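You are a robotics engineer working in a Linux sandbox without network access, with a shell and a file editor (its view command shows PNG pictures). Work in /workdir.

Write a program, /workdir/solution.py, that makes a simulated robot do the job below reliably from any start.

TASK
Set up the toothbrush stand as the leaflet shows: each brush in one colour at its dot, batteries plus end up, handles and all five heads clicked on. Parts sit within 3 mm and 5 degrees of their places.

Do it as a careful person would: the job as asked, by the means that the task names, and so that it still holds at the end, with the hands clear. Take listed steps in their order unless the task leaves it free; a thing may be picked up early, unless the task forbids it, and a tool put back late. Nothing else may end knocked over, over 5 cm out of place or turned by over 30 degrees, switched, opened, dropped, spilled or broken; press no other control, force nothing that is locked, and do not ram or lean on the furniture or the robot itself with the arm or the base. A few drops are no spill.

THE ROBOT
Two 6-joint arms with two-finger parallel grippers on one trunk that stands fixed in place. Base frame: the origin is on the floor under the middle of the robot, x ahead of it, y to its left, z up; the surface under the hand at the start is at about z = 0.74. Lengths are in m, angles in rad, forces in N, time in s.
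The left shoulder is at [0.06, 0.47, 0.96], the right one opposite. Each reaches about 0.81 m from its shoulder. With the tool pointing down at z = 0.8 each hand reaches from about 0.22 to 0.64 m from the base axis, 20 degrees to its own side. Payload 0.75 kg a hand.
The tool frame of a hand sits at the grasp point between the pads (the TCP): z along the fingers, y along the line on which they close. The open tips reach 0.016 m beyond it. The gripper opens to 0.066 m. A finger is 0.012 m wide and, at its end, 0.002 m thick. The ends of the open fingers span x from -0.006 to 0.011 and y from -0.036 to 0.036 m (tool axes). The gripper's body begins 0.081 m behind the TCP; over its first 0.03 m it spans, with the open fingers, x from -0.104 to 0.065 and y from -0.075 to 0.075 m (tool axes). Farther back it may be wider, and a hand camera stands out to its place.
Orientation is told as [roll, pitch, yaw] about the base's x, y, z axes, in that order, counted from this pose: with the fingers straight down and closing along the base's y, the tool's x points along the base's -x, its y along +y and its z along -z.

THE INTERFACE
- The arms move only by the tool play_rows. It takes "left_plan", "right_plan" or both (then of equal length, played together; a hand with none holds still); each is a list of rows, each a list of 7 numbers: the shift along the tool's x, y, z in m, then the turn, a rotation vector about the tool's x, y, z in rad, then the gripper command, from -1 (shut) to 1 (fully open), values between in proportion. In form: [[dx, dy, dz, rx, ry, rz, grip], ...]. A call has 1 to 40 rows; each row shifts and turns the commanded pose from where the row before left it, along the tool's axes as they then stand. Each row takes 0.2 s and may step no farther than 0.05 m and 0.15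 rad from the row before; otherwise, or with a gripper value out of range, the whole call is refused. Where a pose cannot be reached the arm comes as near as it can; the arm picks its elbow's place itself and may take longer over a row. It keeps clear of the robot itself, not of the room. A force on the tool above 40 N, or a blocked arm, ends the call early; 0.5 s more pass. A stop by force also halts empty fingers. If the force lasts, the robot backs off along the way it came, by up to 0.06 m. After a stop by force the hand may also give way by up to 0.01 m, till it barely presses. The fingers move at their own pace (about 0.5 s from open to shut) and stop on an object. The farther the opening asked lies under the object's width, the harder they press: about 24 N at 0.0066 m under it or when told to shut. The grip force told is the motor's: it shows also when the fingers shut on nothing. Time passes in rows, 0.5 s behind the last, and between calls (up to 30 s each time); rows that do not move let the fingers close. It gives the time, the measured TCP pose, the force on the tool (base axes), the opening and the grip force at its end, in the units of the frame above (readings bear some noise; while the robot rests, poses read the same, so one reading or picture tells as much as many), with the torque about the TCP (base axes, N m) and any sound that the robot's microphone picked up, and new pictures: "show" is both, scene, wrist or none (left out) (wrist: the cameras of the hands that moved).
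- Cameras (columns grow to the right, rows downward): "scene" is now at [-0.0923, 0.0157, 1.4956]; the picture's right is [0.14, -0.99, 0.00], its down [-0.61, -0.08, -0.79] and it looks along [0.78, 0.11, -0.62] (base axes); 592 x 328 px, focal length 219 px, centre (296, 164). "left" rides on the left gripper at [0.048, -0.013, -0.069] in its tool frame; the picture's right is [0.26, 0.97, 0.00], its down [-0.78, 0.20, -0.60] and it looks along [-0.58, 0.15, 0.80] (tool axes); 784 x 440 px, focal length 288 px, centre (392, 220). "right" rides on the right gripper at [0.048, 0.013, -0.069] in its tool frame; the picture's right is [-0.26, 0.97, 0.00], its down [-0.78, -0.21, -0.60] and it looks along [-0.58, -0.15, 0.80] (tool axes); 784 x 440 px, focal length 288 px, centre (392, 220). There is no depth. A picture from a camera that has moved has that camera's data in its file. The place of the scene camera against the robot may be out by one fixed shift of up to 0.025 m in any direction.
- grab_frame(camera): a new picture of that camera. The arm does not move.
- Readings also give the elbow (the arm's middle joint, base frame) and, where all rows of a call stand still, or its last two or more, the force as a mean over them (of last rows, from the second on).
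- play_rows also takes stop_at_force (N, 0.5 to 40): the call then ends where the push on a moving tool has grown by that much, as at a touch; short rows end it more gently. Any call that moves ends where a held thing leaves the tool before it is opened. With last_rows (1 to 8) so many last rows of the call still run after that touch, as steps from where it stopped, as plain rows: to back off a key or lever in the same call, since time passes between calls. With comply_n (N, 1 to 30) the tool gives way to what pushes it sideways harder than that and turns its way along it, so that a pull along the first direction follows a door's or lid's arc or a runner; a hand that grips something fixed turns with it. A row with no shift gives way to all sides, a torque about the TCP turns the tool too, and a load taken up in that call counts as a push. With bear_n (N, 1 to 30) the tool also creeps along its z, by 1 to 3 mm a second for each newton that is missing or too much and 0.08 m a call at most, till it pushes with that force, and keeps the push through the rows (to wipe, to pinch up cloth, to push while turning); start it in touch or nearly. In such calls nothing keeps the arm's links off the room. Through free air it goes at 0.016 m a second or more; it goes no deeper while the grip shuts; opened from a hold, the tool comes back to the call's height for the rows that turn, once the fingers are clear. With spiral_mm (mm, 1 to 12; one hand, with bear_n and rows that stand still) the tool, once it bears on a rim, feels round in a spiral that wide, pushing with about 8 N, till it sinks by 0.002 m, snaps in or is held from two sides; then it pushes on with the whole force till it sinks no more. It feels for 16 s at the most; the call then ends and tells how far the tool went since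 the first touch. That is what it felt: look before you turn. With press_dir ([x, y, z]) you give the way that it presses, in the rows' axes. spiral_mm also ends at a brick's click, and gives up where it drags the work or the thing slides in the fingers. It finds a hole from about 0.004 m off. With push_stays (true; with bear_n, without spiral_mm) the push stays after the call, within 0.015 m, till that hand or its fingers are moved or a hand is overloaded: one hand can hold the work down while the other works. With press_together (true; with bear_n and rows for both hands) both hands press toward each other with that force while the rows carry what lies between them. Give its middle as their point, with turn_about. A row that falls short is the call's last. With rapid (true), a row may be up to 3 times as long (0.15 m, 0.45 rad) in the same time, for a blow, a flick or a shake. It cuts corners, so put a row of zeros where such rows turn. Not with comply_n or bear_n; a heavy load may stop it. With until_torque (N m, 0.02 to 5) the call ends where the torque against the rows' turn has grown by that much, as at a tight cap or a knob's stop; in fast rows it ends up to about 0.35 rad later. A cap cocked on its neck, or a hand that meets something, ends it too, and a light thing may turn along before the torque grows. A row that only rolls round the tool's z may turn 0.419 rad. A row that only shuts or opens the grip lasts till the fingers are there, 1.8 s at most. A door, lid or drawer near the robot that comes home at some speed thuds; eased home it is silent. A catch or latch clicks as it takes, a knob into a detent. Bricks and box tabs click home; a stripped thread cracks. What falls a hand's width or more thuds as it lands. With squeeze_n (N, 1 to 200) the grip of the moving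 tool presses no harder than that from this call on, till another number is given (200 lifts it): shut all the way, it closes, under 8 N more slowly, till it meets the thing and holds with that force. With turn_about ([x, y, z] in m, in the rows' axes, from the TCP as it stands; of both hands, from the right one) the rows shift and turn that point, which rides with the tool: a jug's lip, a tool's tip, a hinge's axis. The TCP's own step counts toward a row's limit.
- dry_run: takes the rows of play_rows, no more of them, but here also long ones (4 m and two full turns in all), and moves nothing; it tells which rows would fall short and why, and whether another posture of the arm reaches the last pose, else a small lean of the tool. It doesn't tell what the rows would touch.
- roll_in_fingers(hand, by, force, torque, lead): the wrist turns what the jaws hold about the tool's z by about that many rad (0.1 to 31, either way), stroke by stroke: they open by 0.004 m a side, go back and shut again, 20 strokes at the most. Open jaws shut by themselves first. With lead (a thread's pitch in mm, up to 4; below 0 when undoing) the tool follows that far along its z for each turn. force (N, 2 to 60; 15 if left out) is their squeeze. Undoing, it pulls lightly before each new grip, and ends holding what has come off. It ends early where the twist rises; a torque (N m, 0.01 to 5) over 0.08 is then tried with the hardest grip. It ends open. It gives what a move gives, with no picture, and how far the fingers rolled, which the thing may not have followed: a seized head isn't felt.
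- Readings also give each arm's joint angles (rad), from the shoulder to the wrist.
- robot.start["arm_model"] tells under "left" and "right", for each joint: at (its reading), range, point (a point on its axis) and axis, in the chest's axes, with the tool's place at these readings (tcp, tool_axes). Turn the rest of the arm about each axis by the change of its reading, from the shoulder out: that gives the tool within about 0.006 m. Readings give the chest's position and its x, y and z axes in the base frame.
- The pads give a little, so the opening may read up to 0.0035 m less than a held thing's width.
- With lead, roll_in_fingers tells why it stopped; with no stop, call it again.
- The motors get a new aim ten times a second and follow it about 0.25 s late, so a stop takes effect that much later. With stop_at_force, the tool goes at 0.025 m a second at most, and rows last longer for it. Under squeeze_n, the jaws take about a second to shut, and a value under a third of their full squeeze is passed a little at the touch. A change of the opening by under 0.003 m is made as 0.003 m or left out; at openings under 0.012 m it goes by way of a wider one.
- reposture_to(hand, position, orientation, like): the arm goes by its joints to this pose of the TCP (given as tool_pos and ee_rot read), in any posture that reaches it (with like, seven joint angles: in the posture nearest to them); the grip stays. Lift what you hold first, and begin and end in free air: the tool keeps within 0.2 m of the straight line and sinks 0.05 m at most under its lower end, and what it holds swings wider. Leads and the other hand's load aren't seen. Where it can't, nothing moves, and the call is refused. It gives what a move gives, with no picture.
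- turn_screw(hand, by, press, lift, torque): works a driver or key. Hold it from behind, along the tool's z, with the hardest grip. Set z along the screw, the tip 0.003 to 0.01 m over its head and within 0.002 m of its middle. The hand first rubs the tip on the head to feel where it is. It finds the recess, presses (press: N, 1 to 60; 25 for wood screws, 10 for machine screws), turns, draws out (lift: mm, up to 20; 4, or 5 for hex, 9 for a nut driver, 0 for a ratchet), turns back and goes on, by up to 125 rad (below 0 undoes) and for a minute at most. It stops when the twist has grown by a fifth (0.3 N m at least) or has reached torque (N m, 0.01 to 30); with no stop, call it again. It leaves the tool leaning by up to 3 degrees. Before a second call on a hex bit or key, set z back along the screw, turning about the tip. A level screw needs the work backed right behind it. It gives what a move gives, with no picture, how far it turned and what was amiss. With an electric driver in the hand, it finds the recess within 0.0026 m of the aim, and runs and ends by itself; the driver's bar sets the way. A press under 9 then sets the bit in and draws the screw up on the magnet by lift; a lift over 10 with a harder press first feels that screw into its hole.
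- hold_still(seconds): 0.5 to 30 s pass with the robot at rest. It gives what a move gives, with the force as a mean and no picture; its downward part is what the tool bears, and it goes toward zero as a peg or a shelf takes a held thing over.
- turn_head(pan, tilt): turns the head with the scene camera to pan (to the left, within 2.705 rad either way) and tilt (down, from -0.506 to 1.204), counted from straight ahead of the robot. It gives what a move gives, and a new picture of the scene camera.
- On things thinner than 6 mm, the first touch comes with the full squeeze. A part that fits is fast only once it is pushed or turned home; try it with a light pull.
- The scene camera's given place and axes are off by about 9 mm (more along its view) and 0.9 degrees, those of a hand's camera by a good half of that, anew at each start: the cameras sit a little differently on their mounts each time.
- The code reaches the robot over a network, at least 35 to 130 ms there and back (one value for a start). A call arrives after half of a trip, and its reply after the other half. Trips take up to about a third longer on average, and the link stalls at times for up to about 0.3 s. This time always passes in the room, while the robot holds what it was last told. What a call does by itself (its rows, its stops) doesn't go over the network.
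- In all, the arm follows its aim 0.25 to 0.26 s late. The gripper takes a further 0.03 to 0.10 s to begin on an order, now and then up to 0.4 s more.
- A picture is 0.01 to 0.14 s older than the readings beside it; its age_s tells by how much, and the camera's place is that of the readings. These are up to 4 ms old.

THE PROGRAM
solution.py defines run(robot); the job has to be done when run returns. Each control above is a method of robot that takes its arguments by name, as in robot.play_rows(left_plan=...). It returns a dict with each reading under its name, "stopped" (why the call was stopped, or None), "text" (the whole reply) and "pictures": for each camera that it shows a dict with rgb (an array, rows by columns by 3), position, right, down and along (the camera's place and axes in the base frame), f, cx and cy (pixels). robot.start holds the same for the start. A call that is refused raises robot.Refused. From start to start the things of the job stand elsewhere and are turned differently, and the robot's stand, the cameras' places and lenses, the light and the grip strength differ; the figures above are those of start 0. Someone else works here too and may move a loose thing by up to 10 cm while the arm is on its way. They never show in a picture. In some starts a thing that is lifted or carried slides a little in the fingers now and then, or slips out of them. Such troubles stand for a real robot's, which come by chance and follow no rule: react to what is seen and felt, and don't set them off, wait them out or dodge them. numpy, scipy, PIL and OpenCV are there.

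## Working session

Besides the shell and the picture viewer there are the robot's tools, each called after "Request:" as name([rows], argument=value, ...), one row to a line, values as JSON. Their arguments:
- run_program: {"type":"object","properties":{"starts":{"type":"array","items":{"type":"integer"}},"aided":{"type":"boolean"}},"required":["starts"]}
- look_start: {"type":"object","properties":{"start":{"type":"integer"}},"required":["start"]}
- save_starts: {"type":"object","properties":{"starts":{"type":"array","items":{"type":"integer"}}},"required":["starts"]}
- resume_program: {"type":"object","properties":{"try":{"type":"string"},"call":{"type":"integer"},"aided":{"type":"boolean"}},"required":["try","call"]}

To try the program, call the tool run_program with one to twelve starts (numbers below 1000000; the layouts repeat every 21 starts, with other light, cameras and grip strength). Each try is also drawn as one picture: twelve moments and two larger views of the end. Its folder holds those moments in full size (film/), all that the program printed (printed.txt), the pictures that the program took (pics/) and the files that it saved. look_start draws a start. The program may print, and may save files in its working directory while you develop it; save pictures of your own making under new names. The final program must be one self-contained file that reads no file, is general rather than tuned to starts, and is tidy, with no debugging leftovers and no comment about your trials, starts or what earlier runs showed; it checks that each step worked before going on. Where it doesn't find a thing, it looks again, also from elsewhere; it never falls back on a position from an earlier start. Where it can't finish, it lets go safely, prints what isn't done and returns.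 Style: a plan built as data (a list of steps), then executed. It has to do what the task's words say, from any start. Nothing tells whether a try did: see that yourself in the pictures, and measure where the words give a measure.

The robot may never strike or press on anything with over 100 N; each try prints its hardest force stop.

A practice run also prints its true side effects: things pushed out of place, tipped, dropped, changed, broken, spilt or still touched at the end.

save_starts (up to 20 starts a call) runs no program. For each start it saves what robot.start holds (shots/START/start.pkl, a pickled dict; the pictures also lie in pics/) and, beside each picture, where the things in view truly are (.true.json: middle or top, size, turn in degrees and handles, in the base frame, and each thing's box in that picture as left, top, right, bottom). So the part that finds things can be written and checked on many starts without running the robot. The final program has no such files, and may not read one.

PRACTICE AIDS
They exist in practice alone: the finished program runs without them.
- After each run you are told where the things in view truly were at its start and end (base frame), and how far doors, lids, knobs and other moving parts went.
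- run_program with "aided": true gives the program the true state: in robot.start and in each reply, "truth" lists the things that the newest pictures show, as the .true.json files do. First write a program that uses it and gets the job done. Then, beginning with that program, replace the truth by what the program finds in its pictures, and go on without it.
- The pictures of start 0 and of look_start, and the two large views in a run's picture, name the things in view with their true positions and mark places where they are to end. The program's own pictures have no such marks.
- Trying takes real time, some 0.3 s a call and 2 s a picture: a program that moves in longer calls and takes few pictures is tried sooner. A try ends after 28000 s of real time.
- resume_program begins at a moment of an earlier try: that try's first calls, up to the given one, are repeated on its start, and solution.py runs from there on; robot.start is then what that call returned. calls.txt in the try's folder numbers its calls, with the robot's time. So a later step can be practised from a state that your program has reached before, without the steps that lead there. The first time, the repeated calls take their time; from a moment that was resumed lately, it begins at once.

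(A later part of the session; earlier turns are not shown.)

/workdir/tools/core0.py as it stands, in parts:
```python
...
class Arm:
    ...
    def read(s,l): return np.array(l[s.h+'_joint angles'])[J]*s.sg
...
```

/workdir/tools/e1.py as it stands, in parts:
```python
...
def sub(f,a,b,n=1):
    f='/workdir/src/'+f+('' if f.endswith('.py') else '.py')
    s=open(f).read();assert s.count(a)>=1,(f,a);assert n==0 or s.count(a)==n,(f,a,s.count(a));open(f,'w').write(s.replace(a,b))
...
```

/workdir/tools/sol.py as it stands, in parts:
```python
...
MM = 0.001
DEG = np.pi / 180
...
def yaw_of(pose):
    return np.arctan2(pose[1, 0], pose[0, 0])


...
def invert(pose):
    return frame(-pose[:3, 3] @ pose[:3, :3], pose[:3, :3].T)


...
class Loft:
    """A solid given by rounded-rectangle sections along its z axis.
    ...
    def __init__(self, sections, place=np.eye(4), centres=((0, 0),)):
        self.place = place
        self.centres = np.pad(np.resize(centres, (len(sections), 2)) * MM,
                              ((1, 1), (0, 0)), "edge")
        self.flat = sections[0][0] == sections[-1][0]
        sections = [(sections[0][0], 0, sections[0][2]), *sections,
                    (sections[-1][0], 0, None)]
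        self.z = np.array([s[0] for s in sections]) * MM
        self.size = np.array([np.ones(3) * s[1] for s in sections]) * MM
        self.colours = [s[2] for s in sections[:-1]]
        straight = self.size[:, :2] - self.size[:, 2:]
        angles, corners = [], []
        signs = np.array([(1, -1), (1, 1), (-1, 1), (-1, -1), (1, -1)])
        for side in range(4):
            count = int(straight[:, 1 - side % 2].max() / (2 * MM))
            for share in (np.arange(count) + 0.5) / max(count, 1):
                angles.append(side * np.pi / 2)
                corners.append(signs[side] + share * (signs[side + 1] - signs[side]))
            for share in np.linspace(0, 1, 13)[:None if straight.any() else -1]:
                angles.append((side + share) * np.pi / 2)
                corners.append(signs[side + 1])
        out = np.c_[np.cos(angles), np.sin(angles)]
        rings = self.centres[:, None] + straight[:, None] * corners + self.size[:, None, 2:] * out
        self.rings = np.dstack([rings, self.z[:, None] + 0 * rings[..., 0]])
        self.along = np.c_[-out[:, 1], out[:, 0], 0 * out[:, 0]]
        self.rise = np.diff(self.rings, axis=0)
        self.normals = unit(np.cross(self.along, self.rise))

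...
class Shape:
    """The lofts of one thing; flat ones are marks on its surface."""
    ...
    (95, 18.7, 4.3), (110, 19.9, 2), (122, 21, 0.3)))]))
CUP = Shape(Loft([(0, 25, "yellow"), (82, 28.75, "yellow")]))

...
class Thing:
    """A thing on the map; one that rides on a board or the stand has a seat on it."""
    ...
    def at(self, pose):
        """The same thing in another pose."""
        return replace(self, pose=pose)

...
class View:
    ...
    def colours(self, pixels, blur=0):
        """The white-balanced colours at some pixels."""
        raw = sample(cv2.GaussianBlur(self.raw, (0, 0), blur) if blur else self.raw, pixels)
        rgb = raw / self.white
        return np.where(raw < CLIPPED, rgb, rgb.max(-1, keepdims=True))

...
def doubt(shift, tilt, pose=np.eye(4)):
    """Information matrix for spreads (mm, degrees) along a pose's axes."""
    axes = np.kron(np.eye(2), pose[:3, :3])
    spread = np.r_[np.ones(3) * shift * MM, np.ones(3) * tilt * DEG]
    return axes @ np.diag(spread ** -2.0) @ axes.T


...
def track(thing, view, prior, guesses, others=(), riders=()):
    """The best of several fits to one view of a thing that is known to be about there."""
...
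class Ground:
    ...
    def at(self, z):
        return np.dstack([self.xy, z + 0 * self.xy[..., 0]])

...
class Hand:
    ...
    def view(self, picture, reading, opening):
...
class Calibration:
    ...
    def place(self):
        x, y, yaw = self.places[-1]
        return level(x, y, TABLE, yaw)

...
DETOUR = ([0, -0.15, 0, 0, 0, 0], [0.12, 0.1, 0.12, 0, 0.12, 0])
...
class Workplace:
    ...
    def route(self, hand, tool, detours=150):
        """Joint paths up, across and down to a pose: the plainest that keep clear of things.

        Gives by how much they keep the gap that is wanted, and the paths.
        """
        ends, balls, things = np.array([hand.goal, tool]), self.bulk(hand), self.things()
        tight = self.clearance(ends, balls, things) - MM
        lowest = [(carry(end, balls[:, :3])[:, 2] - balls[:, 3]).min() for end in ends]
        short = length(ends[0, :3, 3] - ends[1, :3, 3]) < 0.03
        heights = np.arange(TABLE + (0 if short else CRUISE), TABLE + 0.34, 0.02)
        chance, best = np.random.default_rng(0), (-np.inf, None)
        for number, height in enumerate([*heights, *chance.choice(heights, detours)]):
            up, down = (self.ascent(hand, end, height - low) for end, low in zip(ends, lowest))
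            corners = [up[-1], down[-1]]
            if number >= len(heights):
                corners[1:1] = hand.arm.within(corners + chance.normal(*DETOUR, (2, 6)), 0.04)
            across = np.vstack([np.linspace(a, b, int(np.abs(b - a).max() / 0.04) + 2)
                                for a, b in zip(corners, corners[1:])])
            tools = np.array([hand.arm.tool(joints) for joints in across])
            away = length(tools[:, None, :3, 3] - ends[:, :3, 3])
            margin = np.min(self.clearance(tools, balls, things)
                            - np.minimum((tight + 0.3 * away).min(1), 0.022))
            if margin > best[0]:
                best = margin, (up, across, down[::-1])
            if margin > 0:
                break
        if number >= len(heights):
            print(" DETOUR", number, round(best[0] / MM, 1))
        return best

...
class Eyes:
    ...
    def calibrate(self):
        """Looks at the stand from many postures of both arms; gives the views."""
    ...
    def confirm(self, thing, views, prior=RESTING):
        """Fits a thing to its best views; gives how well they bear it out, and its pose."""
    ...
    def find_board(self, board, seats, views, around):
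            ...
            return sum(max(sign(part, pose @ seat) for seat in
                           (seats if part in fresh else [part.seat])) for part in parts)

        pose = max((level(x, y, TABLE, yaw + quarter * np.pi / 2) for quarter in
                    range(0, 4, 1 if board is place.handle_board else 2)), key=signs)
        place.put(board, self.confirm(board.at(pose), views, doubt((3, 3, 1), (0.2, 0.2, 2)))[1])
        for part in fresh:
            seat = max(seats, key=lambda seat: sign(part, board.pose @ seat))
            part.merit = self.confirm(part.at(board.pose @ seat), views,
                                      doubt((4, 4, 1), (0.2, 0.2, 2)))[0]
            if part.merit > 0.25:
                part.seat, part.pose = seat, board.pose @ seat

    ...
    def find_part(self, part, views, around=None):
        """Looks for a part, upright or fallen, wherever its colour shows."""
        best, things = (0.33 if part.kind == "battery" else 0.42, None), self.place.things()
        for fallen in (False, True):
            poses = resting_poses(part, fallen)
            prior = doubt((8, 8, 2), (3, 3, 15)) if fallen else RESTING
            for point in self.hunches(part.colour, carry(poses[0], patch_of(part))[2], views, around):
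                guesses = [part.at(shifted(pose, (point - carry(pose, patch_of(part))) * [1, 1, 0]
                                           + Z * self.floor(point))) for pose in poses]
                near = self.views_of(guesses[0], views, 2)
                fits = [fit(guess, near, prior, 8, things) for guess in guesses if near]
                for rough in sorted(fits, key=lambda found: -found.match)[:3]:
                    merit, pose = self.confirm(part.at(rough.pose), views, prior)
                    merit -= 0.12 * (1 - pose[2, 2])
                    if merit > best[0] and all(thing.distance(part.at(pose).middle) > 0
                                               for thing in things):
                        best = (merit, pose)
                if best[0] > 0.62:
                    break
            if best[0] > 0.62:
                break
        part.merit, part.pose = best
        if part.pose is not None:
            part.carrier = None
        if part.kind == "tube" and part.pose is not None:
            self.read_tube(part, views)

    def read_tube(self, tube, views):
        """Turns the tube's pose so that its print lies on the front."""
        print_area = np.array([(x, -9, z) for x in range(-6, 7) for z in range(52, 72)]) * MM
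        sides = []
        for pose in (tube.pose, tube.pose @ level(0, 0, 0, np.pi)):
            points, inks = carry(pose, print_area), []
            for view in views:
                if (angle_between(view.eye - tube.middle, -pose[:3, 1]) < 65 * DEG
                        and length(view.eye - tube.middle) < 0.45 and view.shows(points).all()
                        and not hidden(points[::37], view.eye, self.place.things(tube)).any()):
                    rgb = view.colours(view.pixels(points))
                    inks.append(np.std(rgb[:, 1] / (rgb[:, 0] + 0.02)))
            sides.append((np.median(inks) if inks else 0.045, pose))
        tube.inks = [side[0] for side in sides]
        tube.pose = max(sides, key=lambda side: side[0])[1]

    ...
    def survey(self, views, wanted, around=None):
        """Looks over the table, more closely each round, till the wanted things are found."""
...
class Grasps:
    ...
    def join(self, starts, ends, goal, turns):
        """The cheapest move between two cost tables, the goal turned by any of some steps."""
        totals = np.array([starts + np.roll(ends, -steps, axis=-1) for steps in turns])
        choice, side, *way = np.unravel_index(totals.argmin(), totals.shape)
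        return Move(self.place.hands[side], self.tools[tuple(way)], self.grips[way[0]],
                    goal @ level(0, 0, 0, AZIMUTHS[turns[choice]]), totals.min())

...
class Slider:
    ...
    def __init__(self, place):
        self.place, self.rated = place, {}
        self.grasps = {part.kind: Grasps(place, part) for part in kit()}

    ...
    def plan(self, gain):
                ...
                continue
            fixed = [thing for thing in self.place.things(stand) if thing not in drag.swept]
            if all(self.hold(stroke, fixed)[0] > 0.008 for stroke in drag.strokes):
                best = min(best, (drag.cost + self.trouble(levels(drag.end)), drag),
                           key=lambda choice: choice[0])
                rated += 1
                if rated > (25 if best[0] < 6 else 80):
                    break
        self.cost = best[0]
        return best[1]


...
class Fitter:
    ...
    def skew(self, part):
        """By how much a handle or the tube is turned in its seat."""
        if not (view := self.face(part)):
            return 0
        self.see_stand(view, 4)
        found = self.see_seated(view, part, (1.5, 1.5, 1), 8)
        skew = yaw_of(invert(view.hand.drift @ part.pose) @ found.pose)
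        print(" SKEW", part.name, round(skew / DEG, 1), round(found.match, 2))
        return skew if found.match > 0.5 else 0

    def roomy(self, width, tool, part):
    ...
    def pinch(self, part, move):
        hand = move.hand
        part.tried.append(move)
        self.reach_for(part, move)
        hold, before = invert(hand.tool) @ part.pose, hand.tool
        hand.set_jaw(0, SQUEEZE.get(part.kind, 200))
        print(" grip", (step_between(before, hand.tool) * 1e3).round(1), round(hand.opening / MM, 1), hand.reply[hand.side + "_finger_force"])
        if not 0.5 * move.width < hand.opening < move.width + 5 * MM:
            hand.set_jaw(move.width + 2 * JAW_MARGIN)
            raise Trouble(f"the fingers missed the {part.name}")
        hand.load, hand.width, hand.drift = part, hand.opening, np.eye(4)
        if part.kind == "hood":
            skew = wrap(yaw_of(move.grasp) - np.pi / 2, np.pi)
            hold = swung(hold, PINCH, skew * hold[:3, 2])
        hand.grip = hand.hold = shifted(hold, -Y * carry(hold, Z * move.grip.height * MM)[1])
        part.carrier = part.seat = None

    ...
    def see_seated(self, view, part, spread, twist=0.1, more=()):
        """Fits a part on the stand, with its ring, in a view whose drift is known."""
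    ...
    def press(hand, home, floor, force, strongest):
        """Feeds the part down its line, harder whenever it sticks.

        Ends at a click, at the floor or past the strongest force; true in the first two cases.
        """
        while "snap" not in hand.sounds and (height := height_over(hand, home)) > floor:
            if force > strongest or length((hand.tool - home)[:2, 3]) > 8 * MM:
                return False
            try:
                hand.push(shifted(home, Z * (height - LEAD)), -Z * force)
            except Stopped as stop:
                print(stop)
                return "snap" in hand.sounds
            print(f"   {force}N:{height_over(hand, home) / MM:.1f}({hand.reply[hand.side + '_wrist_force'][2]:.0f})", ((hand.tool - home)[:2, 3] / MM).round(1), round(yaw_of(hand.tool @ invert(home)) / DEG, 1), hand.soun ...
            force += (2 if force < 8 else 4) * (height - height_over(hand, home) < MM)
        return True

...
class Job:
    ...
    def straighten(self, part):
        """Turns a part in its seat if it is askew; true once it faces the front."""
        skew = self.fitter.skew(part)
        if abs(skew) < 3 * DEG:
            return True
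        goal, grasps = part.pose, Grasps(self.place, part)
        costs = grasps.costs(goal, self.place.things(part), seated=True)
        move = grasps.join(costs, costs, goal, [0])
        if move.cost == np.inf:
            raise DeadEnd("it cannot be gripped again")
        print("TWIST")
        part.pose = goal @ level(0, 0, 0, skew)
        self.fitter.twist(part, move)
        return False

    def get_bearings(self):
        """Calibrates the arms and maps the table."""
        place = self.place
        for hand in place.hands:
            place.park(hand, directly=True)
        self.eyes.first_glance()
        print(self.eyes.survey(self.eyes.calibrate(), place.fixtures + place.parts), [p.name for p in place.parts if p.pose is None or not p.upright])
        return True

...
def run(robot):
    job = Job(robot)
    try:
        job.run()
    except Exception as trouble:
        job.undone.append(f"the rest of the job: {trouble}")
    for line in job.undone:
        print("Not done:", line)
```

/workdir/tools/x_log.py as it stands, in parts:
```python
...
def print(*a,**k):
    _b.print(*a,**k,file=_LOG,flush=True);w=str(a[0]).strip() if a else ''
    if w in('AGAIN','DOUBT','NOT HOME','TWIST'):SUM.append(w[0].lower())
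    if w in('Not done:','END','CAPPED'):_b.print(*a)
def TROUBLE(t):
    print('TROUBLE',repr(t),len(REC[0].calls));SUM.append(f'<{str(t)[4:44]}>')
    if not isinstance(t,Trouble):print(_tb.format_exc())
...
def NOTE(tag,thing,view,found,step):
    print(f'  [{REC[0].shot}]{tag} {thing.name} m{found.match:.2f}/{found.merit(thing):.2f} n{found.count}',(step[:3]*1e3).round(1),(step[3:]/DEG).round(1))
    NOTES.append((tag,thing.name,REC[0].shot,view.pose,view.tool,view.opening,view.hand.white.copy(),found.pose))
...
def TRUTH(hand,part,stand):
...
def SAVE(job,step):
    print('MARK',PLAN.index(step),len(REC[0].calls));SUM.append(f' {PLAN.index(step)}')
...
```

View /workdir/view/a.png

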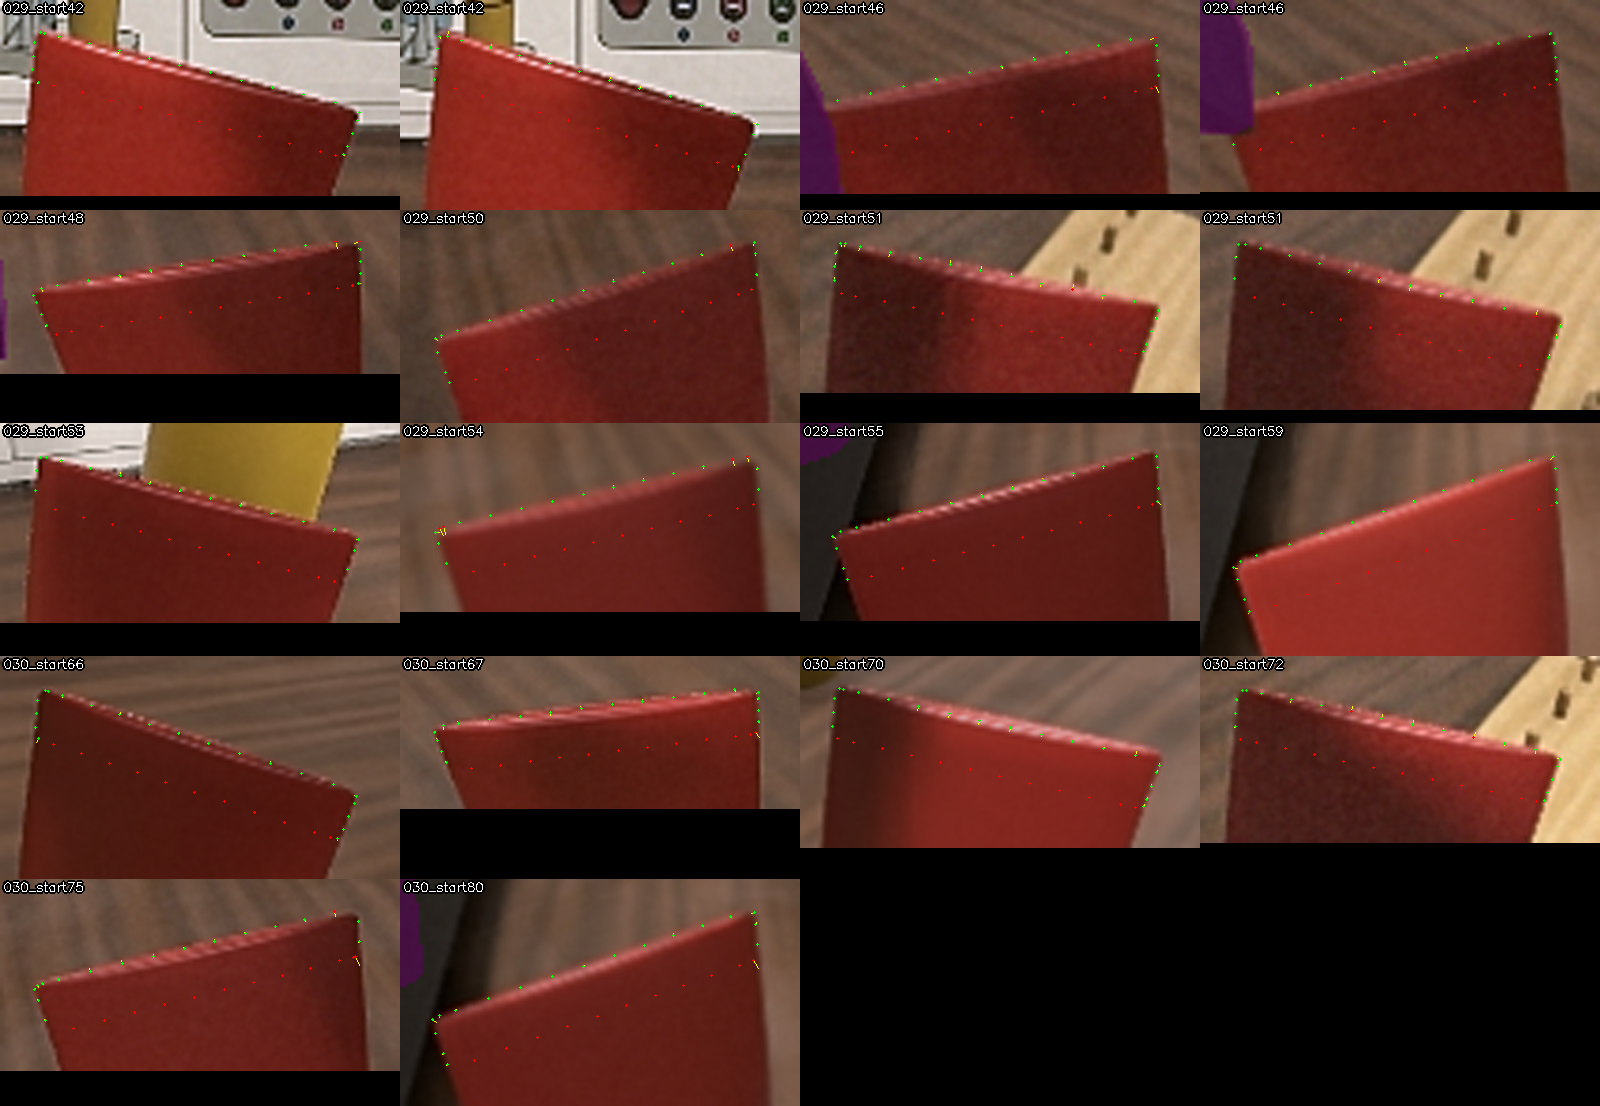

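```bash
cd /workdir; cat > /tmp/e.py <<'E'
exec(open('/workdir/tools/e1.py').read())
sub('20_shapes','CUP = Shape(','CRIMP = Shape(Loft([(110, (19.9, 2, 2), "red"), (122, (21, 0.3, 0.3), "red")]))\nCRIMP.lofts[0].colours[0] = None\nCUP = Shape(')
sub('80_work','''        found = self.see_seated(view, part, (1.5, 1.5, 1), 8)
        skew = yaw_of(invert(view.hand.drift @ part.pose) @ found.pose)
        print(" SKEW", part.name, round(skew / DEG, 1), round(found.match, 2))
        return skew if found.match > 0.5 else 0
''','''        found, home = self.see_seated(view, part, (1.5, 1.5, 1), 8), view.hand.drift @ part.pose
        if part.kind == "tube":
            found = track(Thing("crimp", "tube", CRIMP, "red", home), view, doubt(3, (0.2, 0.2, 8)),
                          [(home, 4), (home, 8), (found.pose, 4)])
        print(" SKEW", part.name, round(yaw_of(invert(home) @ found.pose) / DEG, 1), round(found.match, 2))
        return yaw_of(invert(home) @ found.pose) if found.match > 0.45 else 0
''')
sub('90_job','if abs(skew) < 3 * DEG:','if abs(skew) < 2.8 * DEG:')
sub('90_job','''        print(self.eyes.survey(self.eyes.calibrate(), place.fixtures + place.parts), [p''','''        self.eyes.survey(self.eyes.calibrate(), place.fixtures + place.parts)
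        print([p''')
sub('60_world','''        if number >= len(heights):
            print(" DETOUR", number, round(best[0] / MM, 1))
''','''        print(" DETOUR", number, round(best[0] / MM, 1)) if number >= len(heights) else None
''')
sub('80_work','''        hold, before = invert(hand.tool) @ part.pose, hand.tool
''','''        hold = invert(hand.tool) @ part.pose
        before = hand.tool  #D
''')
sub('80_work','''            except Stopped as stop:
                print(stop)
''','''            except Stopped:
                print("STOPPED")
''')
sub('78_slide','self.cost = best[0]\n','self.cost = best[0]  #D\n')
sub('78_slide','self.place, self.rated = place, {}','self.place = place')
sub('65_eyes','for side in sides]\n','for side in sides]  #D\n')
sub('65_eyes','''            part.merit = self.confirm(part.at(board.pose @ seat), views,
                                      doubt((4, 4, 1), (0.2, 0.2, 2)))[0]
            if part.merit > 0.25:
''','''            merit, _ = self.confirm(part.at(board.pose @ seat), views, doubt((4, 4, 1), (0.2, 0.2, 2)))
            if merit > 0.25:
''')
sub('65_eyes','part.merit, part.pose = best','part.pose = best[1]')
E
python /tmp/e.py; cat > build.py <<'E'
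import glob,sys,re
txt=''.join(open(f).read() for f in sorted(glob.glob('/workdir/src/[0-9]*.py')))
txt=re.sub(r'\n{4,}','\n\n\n',txt).rstrip()+'\n'
open('/workdir/tools/sol.py','w').write(txt)
keep=lambda l:'"Not done:"' in l or not(re.match(r'\s*(print|NOTE|TRUTH|TROUBLE|SAVE)\(',l) or l.endswith('#D'))
clean='\n'.join(filter(keep,txt.split('\n')))
compile(clean,'clean','exec');open('/workdir/tools/clean.py','w').write(clean)
for f in sys.argv[1:]: txt+='\n\n'+open(f).read()
txt=txt if sys.argv[1:] else clean
open('/workdir/solution.py','w').write(txt)
print(txt.count('\n'),'lines')
E
python build.py tools/x_log.py; python -m pyflakes tools/clean.py 2>&1 | head; awk 'length>101' tools/clean.py | wc -l; cat src/10_geometry.py | head -50; sed -n '/^class Shape/,$p' src/20_shapes.py;  sed -n '1,/^class Outline/p' src/40_vision.py
```

```text
2830 lines
python3.13: No module named pyflakes
8
"""Sets up the toothbrush stand as its leaflet shows.

The hand cameras find every thing by fitting its known shape to the pictures.
Views of the stand calibrate both arms.  The stand is slid to where both arms
reach all of it, and the parts are then put on in the order of the leaflet,
each one steered by camera, pushed home and checked.

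Lengths are in metres and angles in radians, except in the shape tables (mm).
A pose is a 4 x 4 matrix.
"""
import contextlib
import copy
import functools
import itertools
from dataclasses import dataclass, field, replace

import cv2
import numpy as np
from scipy.spatial.distance import cdist
from scipy.spatial.transform import Rotation

# ---------------------------------------------------------------- geometry

MM = 0.001
DEG = np.pi / 180
TABLE = 0.74
X, Y, Z = np.eye(3)


class Trouble(Exception):
    """A step did not work out."""


class DeadEnd(Trouble):
    """A step cannot work out, however often it is tried."""


def turn(vector):
    """Rotation matrix of a rotation vector."""
    return cv2.Rodrigues(np.asarray(vector, float))[0]


def turn_vector(matrix):
    return Rotation.from_matrix(matrix).as_rotvec()


def frame(position=(0, 0, 0), rotation=np.eye(3)):
    pose = np.eye(4)
    pose[:3, :3], pose[:3, 3] = rotation, position
    return pose
class Shape:
    """The lofts of one thing; flat ones are marks on its surface."""

    def __init__(self, *lofts):
        self.lofts = lofts
        self.solids = [loft for loft in lofts if not loft.flat]
        self.skin = np.vstack([carry(loft.place, loft.rings[1:-1].reshape(-1, 3))
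                               for loft in self.solids])
        self.low, self.high = self.skin.min(0), self.skin.max(0)
        self.middle = (self.low + self.high) / 2
        self.radius = length(self.skin - self.middle).max()
        self.height = self.high[2]

    def distance(self, points):
        return np.min([loft.distance(points) for loft in self.solids], axis=0)


def mark(size, colour, x, y, z, rotation=np.eye(3)):
    return Loft([(0, size, colour)], frame(np.array([x, y, z]) * MM, rotation))


PLAIN = ("white", "steel", "black", "shade")
FRONT = turn(X * np.pi / 2)
COLOURS = ("blue", "pink", "green")
STAND_TOP = 27
SOCKET_X = {"tube": -157.5, "blue": -100, "pink": -45, "green": 10, "hood": 71.5, "cup": 146}
PEG_Y = 15
HANDLE_HOLES = [level(x * MM, 57.5 * MM, 6 * MM) for x in (-56, 0, 56)]
HEAD_PEGS = [level(x * MM, 28 * MM, 12 * MM) for x in (-80, -40, 0, 40, 80)]
RING_POSTS = [level(x * MM, -28 * MM, 20 * MM) for x in (-56, 0, 56)]

STAND = Shape(
    Loft([(0, (190, 42.5, 14), "side"), (STAND_TOP, (190, 42.5, 14), "white")]),
    *[mark(5.25, colour, SOCKET_X[colour], -29, STAND_TOP) for colour in COLOURS])
HANDLE_BOARD = Shape(Loft([(0, (85, 87.5, 8), "shade"), (18, (85, 87.5, 8), "wood")]))
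PEG_BOARD = Shape(Loft([(0, (100, 50, 4), "shade"), (12, (100, 50, 4), "wood")]))
LEAFLET = Shape(Loft([(0, (215, 5, 1), "white"), (280, (215, 25, 1), "white")],
                     centres=[(0, 3), (0, 100)]))
BATTERY = Shape(Loft([(0, 7.15, "black"), (36, 7.15, "red"), (49, 7.15, "steel")]))
HEAD = Shape(Loft([(0, 7.35, "grey"), (12, 7.3, "grey"), (25, 6.2, "grey"), (42, 4.1, "grey"),
                   (60, 3.45, "grey")]),
             Loft([(-3, 4.2, "grey"), (-0.95, 6.35, "grey"), (3.1, 6.35, "grey"),
                   (3.1, 5.7, "grey"), (10.4, 5.7, "shade")], frame(Z * 65.8 * MM, FRONT)))
HOOD = Shape(Loft([(0, (19.8, 32.8, 9), "clear"), (83, (19.8, 32.8, 9), "clear"),
                   (84.7, (17.8, 30.8, 7), "clear")]))
TUBE = Shape(Loft([(0, 13, "white"), *((z, (x, y, y), "red") for z, x, y in (
    (21.6, 13, 13), (35, 13.2, 12.8), (50, 14.1, 11.5), (65, 15.5, 9.1), (80, 17, 6.6),
    (95, 18.7, 4.3), (110, 19.9, 2), (122, 21, 0.3)))]))
CRIMP = Shape(Loft([(110, (19.9, 2, 2), "red"), (122, (21, 0.3, 0.3), "red")]))
CRIMP.lofts[0].colours[0] = None
CUP = Shape(Loft([(0, 25, "yellow"), (82, 28.75, "yellow")]))


def case_shape(colour):
    return Shape(Loft([(0, 13, colour), (36, 13, colour), (36, 10.25, colour),
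                       (44, 10.25, colour)]))


def handle_shape(colour):
    return Shape(Loft([(0, 13.2, colour), (28, 13.2, "white"), (45, 13.2, "white"),
                       (82, 11.3, "white"), (82, 5.8, "white"), (89, 5.8, "white"),
                       (89, 3, "steel"), (106.8, 3, "steel"), (108, 2, "steel")]),
                 mark((5.5, 7.5, 5.5), colour, 0, -13.6, 48, FRONT))


def ring_shape(colour):
    return Shape(Loft([(0, 10.8, colour), (8, 10.8, colour)]))


@dataclass(eq=False)
class Thing:
    """A thing on the map; one that rides on a board or the stand has a seat on it."""
    name: str
    kind: str
    shape: Shape
    colour: str
    pose: np.ndarray = None
    carrier: "Thing" = None
    seat: np.ndarray = None
    tried: list = field(default_factory=list)

    def at(self, pose):
        """The same thing in another pose."""
        return replace(self, pose=pose)

    @property
    def seated(self):
        return self.carrier is not None and self.carrier.kind == "stand"

    @property
    def upright(self):
        return self.pose[2, 2] > np.cos(12 * DEG)

    @property
    def middle(self):
        return carry(self.pose, self.shape.middle)

    def distance(self, points):
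        return self.shape.distance(localise(self.pose, points))


# ------------------------------------------------------------------ vision

CLIPPED = 250
EDGE_SPACING = 4
# Colour: hue from, hue to (degrees), then ramps for saturation up, saturation
# down, brightness up and brightness down; brightness is 1 for the lit stand.
ANY = (-2, -1)
NEVER = (9, 8)
PALETTE = {
    "red": (-3, 17, (0.19, 0.27), NEVER, (0.08, 0.14), NEVER),
    "pink": (-62, -3, (0.06, 0.10), NEVER, (0.08, 0.14), NEVER),
    "green": (92, 165, (0.08, 0.13), NEVER, (0.06, 0.12), NEVER),
    "blue": (195, 232, (0.13, 0.19), NEVER, (0.06, 0.12), NEVER),
    "yellow": (34, 58, (0.22, 0.28), NEVER, (0.08, 0.14), NEVER),
    "wood": (28, 52, (0.07, 0.11), (0.29, 0.24), (0.30, 0.45), NEVER),
    "table": (8, 29, (0.03, 0.06), (0.3, 0.25), (0.05, 0.1), (0.95, 0.8)),
    "clear": (175, 245, (0.01, 0.035), (0.22, 0.17), (0.15, 0.25), NEVER),
    "white": (-360, 360, ANY, (0.11, 0.06), (0.25, 0.45), NEVER),
    "side": (-360, 360, ANY, (0.11, 0.06), (0.25, 0.45), NEVER),
    "grey": (-360, 360, ANY, (0.10, 0.055), (0.12, 0.26), NEVER),
    "steel": (-360, 360, ANY, (0.13, 0.07), (0.08, 0.2), NEVER),
    "black": (-360, 360, ANY, (0.14, 0.08), ANY, (0.36, 0.22)),
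    "finger": (-360, 360, ANY, NEVER, ANY, (0.5, 0.25)),
    "shade": (-360, 360, ANY, NEVER, ANY, NEVER),
}


def likeness(rgb, colour, lenient=False):
    """How much, from 0 to 1, white-balanced pixels look like a colour.

    A lenient rating allows for glare, shade and light thrown back by other things.
    """
    low, high, *ramps = PALETTE[colour]
    if lenient:
        ramps = np.array(ramps) * [[0.5], [1.4], [0.5], [1.5]]
    red, green, blue = np.moveaxis(rgb, -1, 0)
    total = red + green + blue + 0.08
    warm, yellow = (red - (green + blue) / 2) / total, 0.866 * (green - blue) / total
    hue = (np.degrees(np.arctan2(yellow, warm)) + 80) % 360 - 80
    saturation, brightness = np.hypot(warm, yellow), rgb.max(-1)
    score = ramp(np.minimum(hue - low, high - hue), -3, 3)
    for value, ends in zip((saturation, saturation, brightness, brightness), ramps):
        score = score * ramp(value, *ends)
    return score.astype(np.float32)


class View:
    """A picture with the pose of its camera."""

    def __init__(self, picture, pose, white):
        self.picture, self.raw, self.white = picture, picture["rgb"], white.astype(np.float32)
        self.focal = picture["f"]
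        self.centre = np.array([picture["cx"], picture["cy"]]) - 0.5
        self.pose = pose
        self.free = np.zeros(self.raw.shape[:2], np.uint8)
        self.free[2:-2, 2:-2] = 1

    @property
    def eye(self):
        return self.pose[:3, 3]

    def pixels(self, points):
        local = localise(self.pose, points)
        return local[..., :2] / np.maximum(local[..., 2:], 0.002) * self.focal + self.centre

    def on_plane(self, pixels, z):
        """Where the rays through these pixels come down to a height."""
        flat = (np.asarray(pixels) - self.centre) / self.focal
        rays = np.concatenate([flat, 1 + 0 * flat[..., :1]], -1) @ self.pose[:3, :3].T
        return self.eye + rays * (z - self.eye[2]) / np.minimum(rays[..., 2:], -1e-3)

    def colours(self, pixels, blur=0):
        """The white-balanced colours at some pixels."""
        raw = sample(cv2.GaussianBlur(self.raw, (0, 0), blur) if blur else self.raw, pixels)
        rgb = raw / self.white
        return np.where(raw < CLIPPED, rgb, rgb.max(-1, keepdims=True))

    def looks(self, colour, pixels):
        """How much some pixels look like a colour."""
        return likeness(self.colours(pixels, 0.7), colour)

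    def shows(self, points):
        return sample(self.free, self.pixels(points)) > 0

    def hull(self, points, canvas=None):
        """Paints the convex outline of some points."""
        canvas = np.zeros_like(self.free) if canvas is None else canvas
        corners = np.clip(self.pixels(points), -2e4, 2e4) * 8
        return cv2.fillConvexPoly(canvas, cv2.convexHull(corners.astype(np.int32)), 1, shift=3)

    def hide_fingers(self, tool, opening):
        fingers = np.zeros_like(self.free)
        for side in (-1, 1):
            corners = carry(tool, finger_points(opening, side))
            for first in range(0, len(corners) - 4, 4):
                self.hull(corners[first:first + 8], fingers)
        dark = cv2.dilate(fingers, disc(7))
        dark[dark > 0] = self.looks("black", np.argwhere(dark)[:, ::-1]) > 0.5
        dark = cv2.morphologyEx(dark, cv2.MORPH_OPEN, disc(2))
        fingers = cv2.erode(fingers, disc(5)) | (cv2.dilate(fingers, disc(5)) & dark)
        self.free &= 1 - cv2.dilate(fingers, disc(2))

    def hide_gripper(self, tool, opening):
        """Leaves out the other hand's fingers and body."""
        self.hide_fingers(tool, opening)
        body = np.array([ball[:3] + ball[3] * way for ball in gripper_balls(opening) if ball[3]
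                         for way in (X, Y, Z, -X, -Y, -Z)])
        self.free &= 1 - self.hull(carry(tool, body))


def disc(radius):
    return cv2.getStructuringElement(cv2.MORPH_ELLIPSE, (2 * radius + 1,) * 2)


def sample(image, pixels):
    """The image's values at any pixel positions; zero outside it."""
    count = pixels.size // 2
    grid = np.zeros((count // 256 + 1, 256, 2), np.float32)
    grid.reshape(-1, 2)[:count] = np.clip(pixels, -9, 9999).reshape(-1, 2)
    values = cv2.remap(image, grid, None, cv2.INTER_LINEAR).reshape(-1, *image.shape[2:])
    return values[:count].reshape(pixels.shape[:-1] + image.shape[2:])


def hidden(points, eye, things):
    """Which points lie behind or inside one of the things."""
    blocked = np.zeros(len(points), bool)
    rays, reach = unit(eye - points), length(eye - points)
    for thing in things:
        along = ((thing.middle - points) * rays).sum(1)
        miss = length(points + rays * along[:, None] - thing.middle)
        live = np.flatnonzero((miss < thing.shape.radius) & ~blocked)
        run = np.maximum(along[live] - thing.shape.radius, 1.2 * MM)
        end = np.minimum(along + thing.shape.radius, reach)
        while len(live):
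            gap = thing.distance(points[live] + rays[live] * run[:, None])
            blocked[live[(gap < -0.3 * MM) & (run < end[live])]] = True
            run = run + np.clip(0.7 * gap, 1.5 * MM, 20 * MM)
            going = ~blocked[live] & (run < end[live])
            live, run = live[going], run[going]
    return blocked


class Outline:
```

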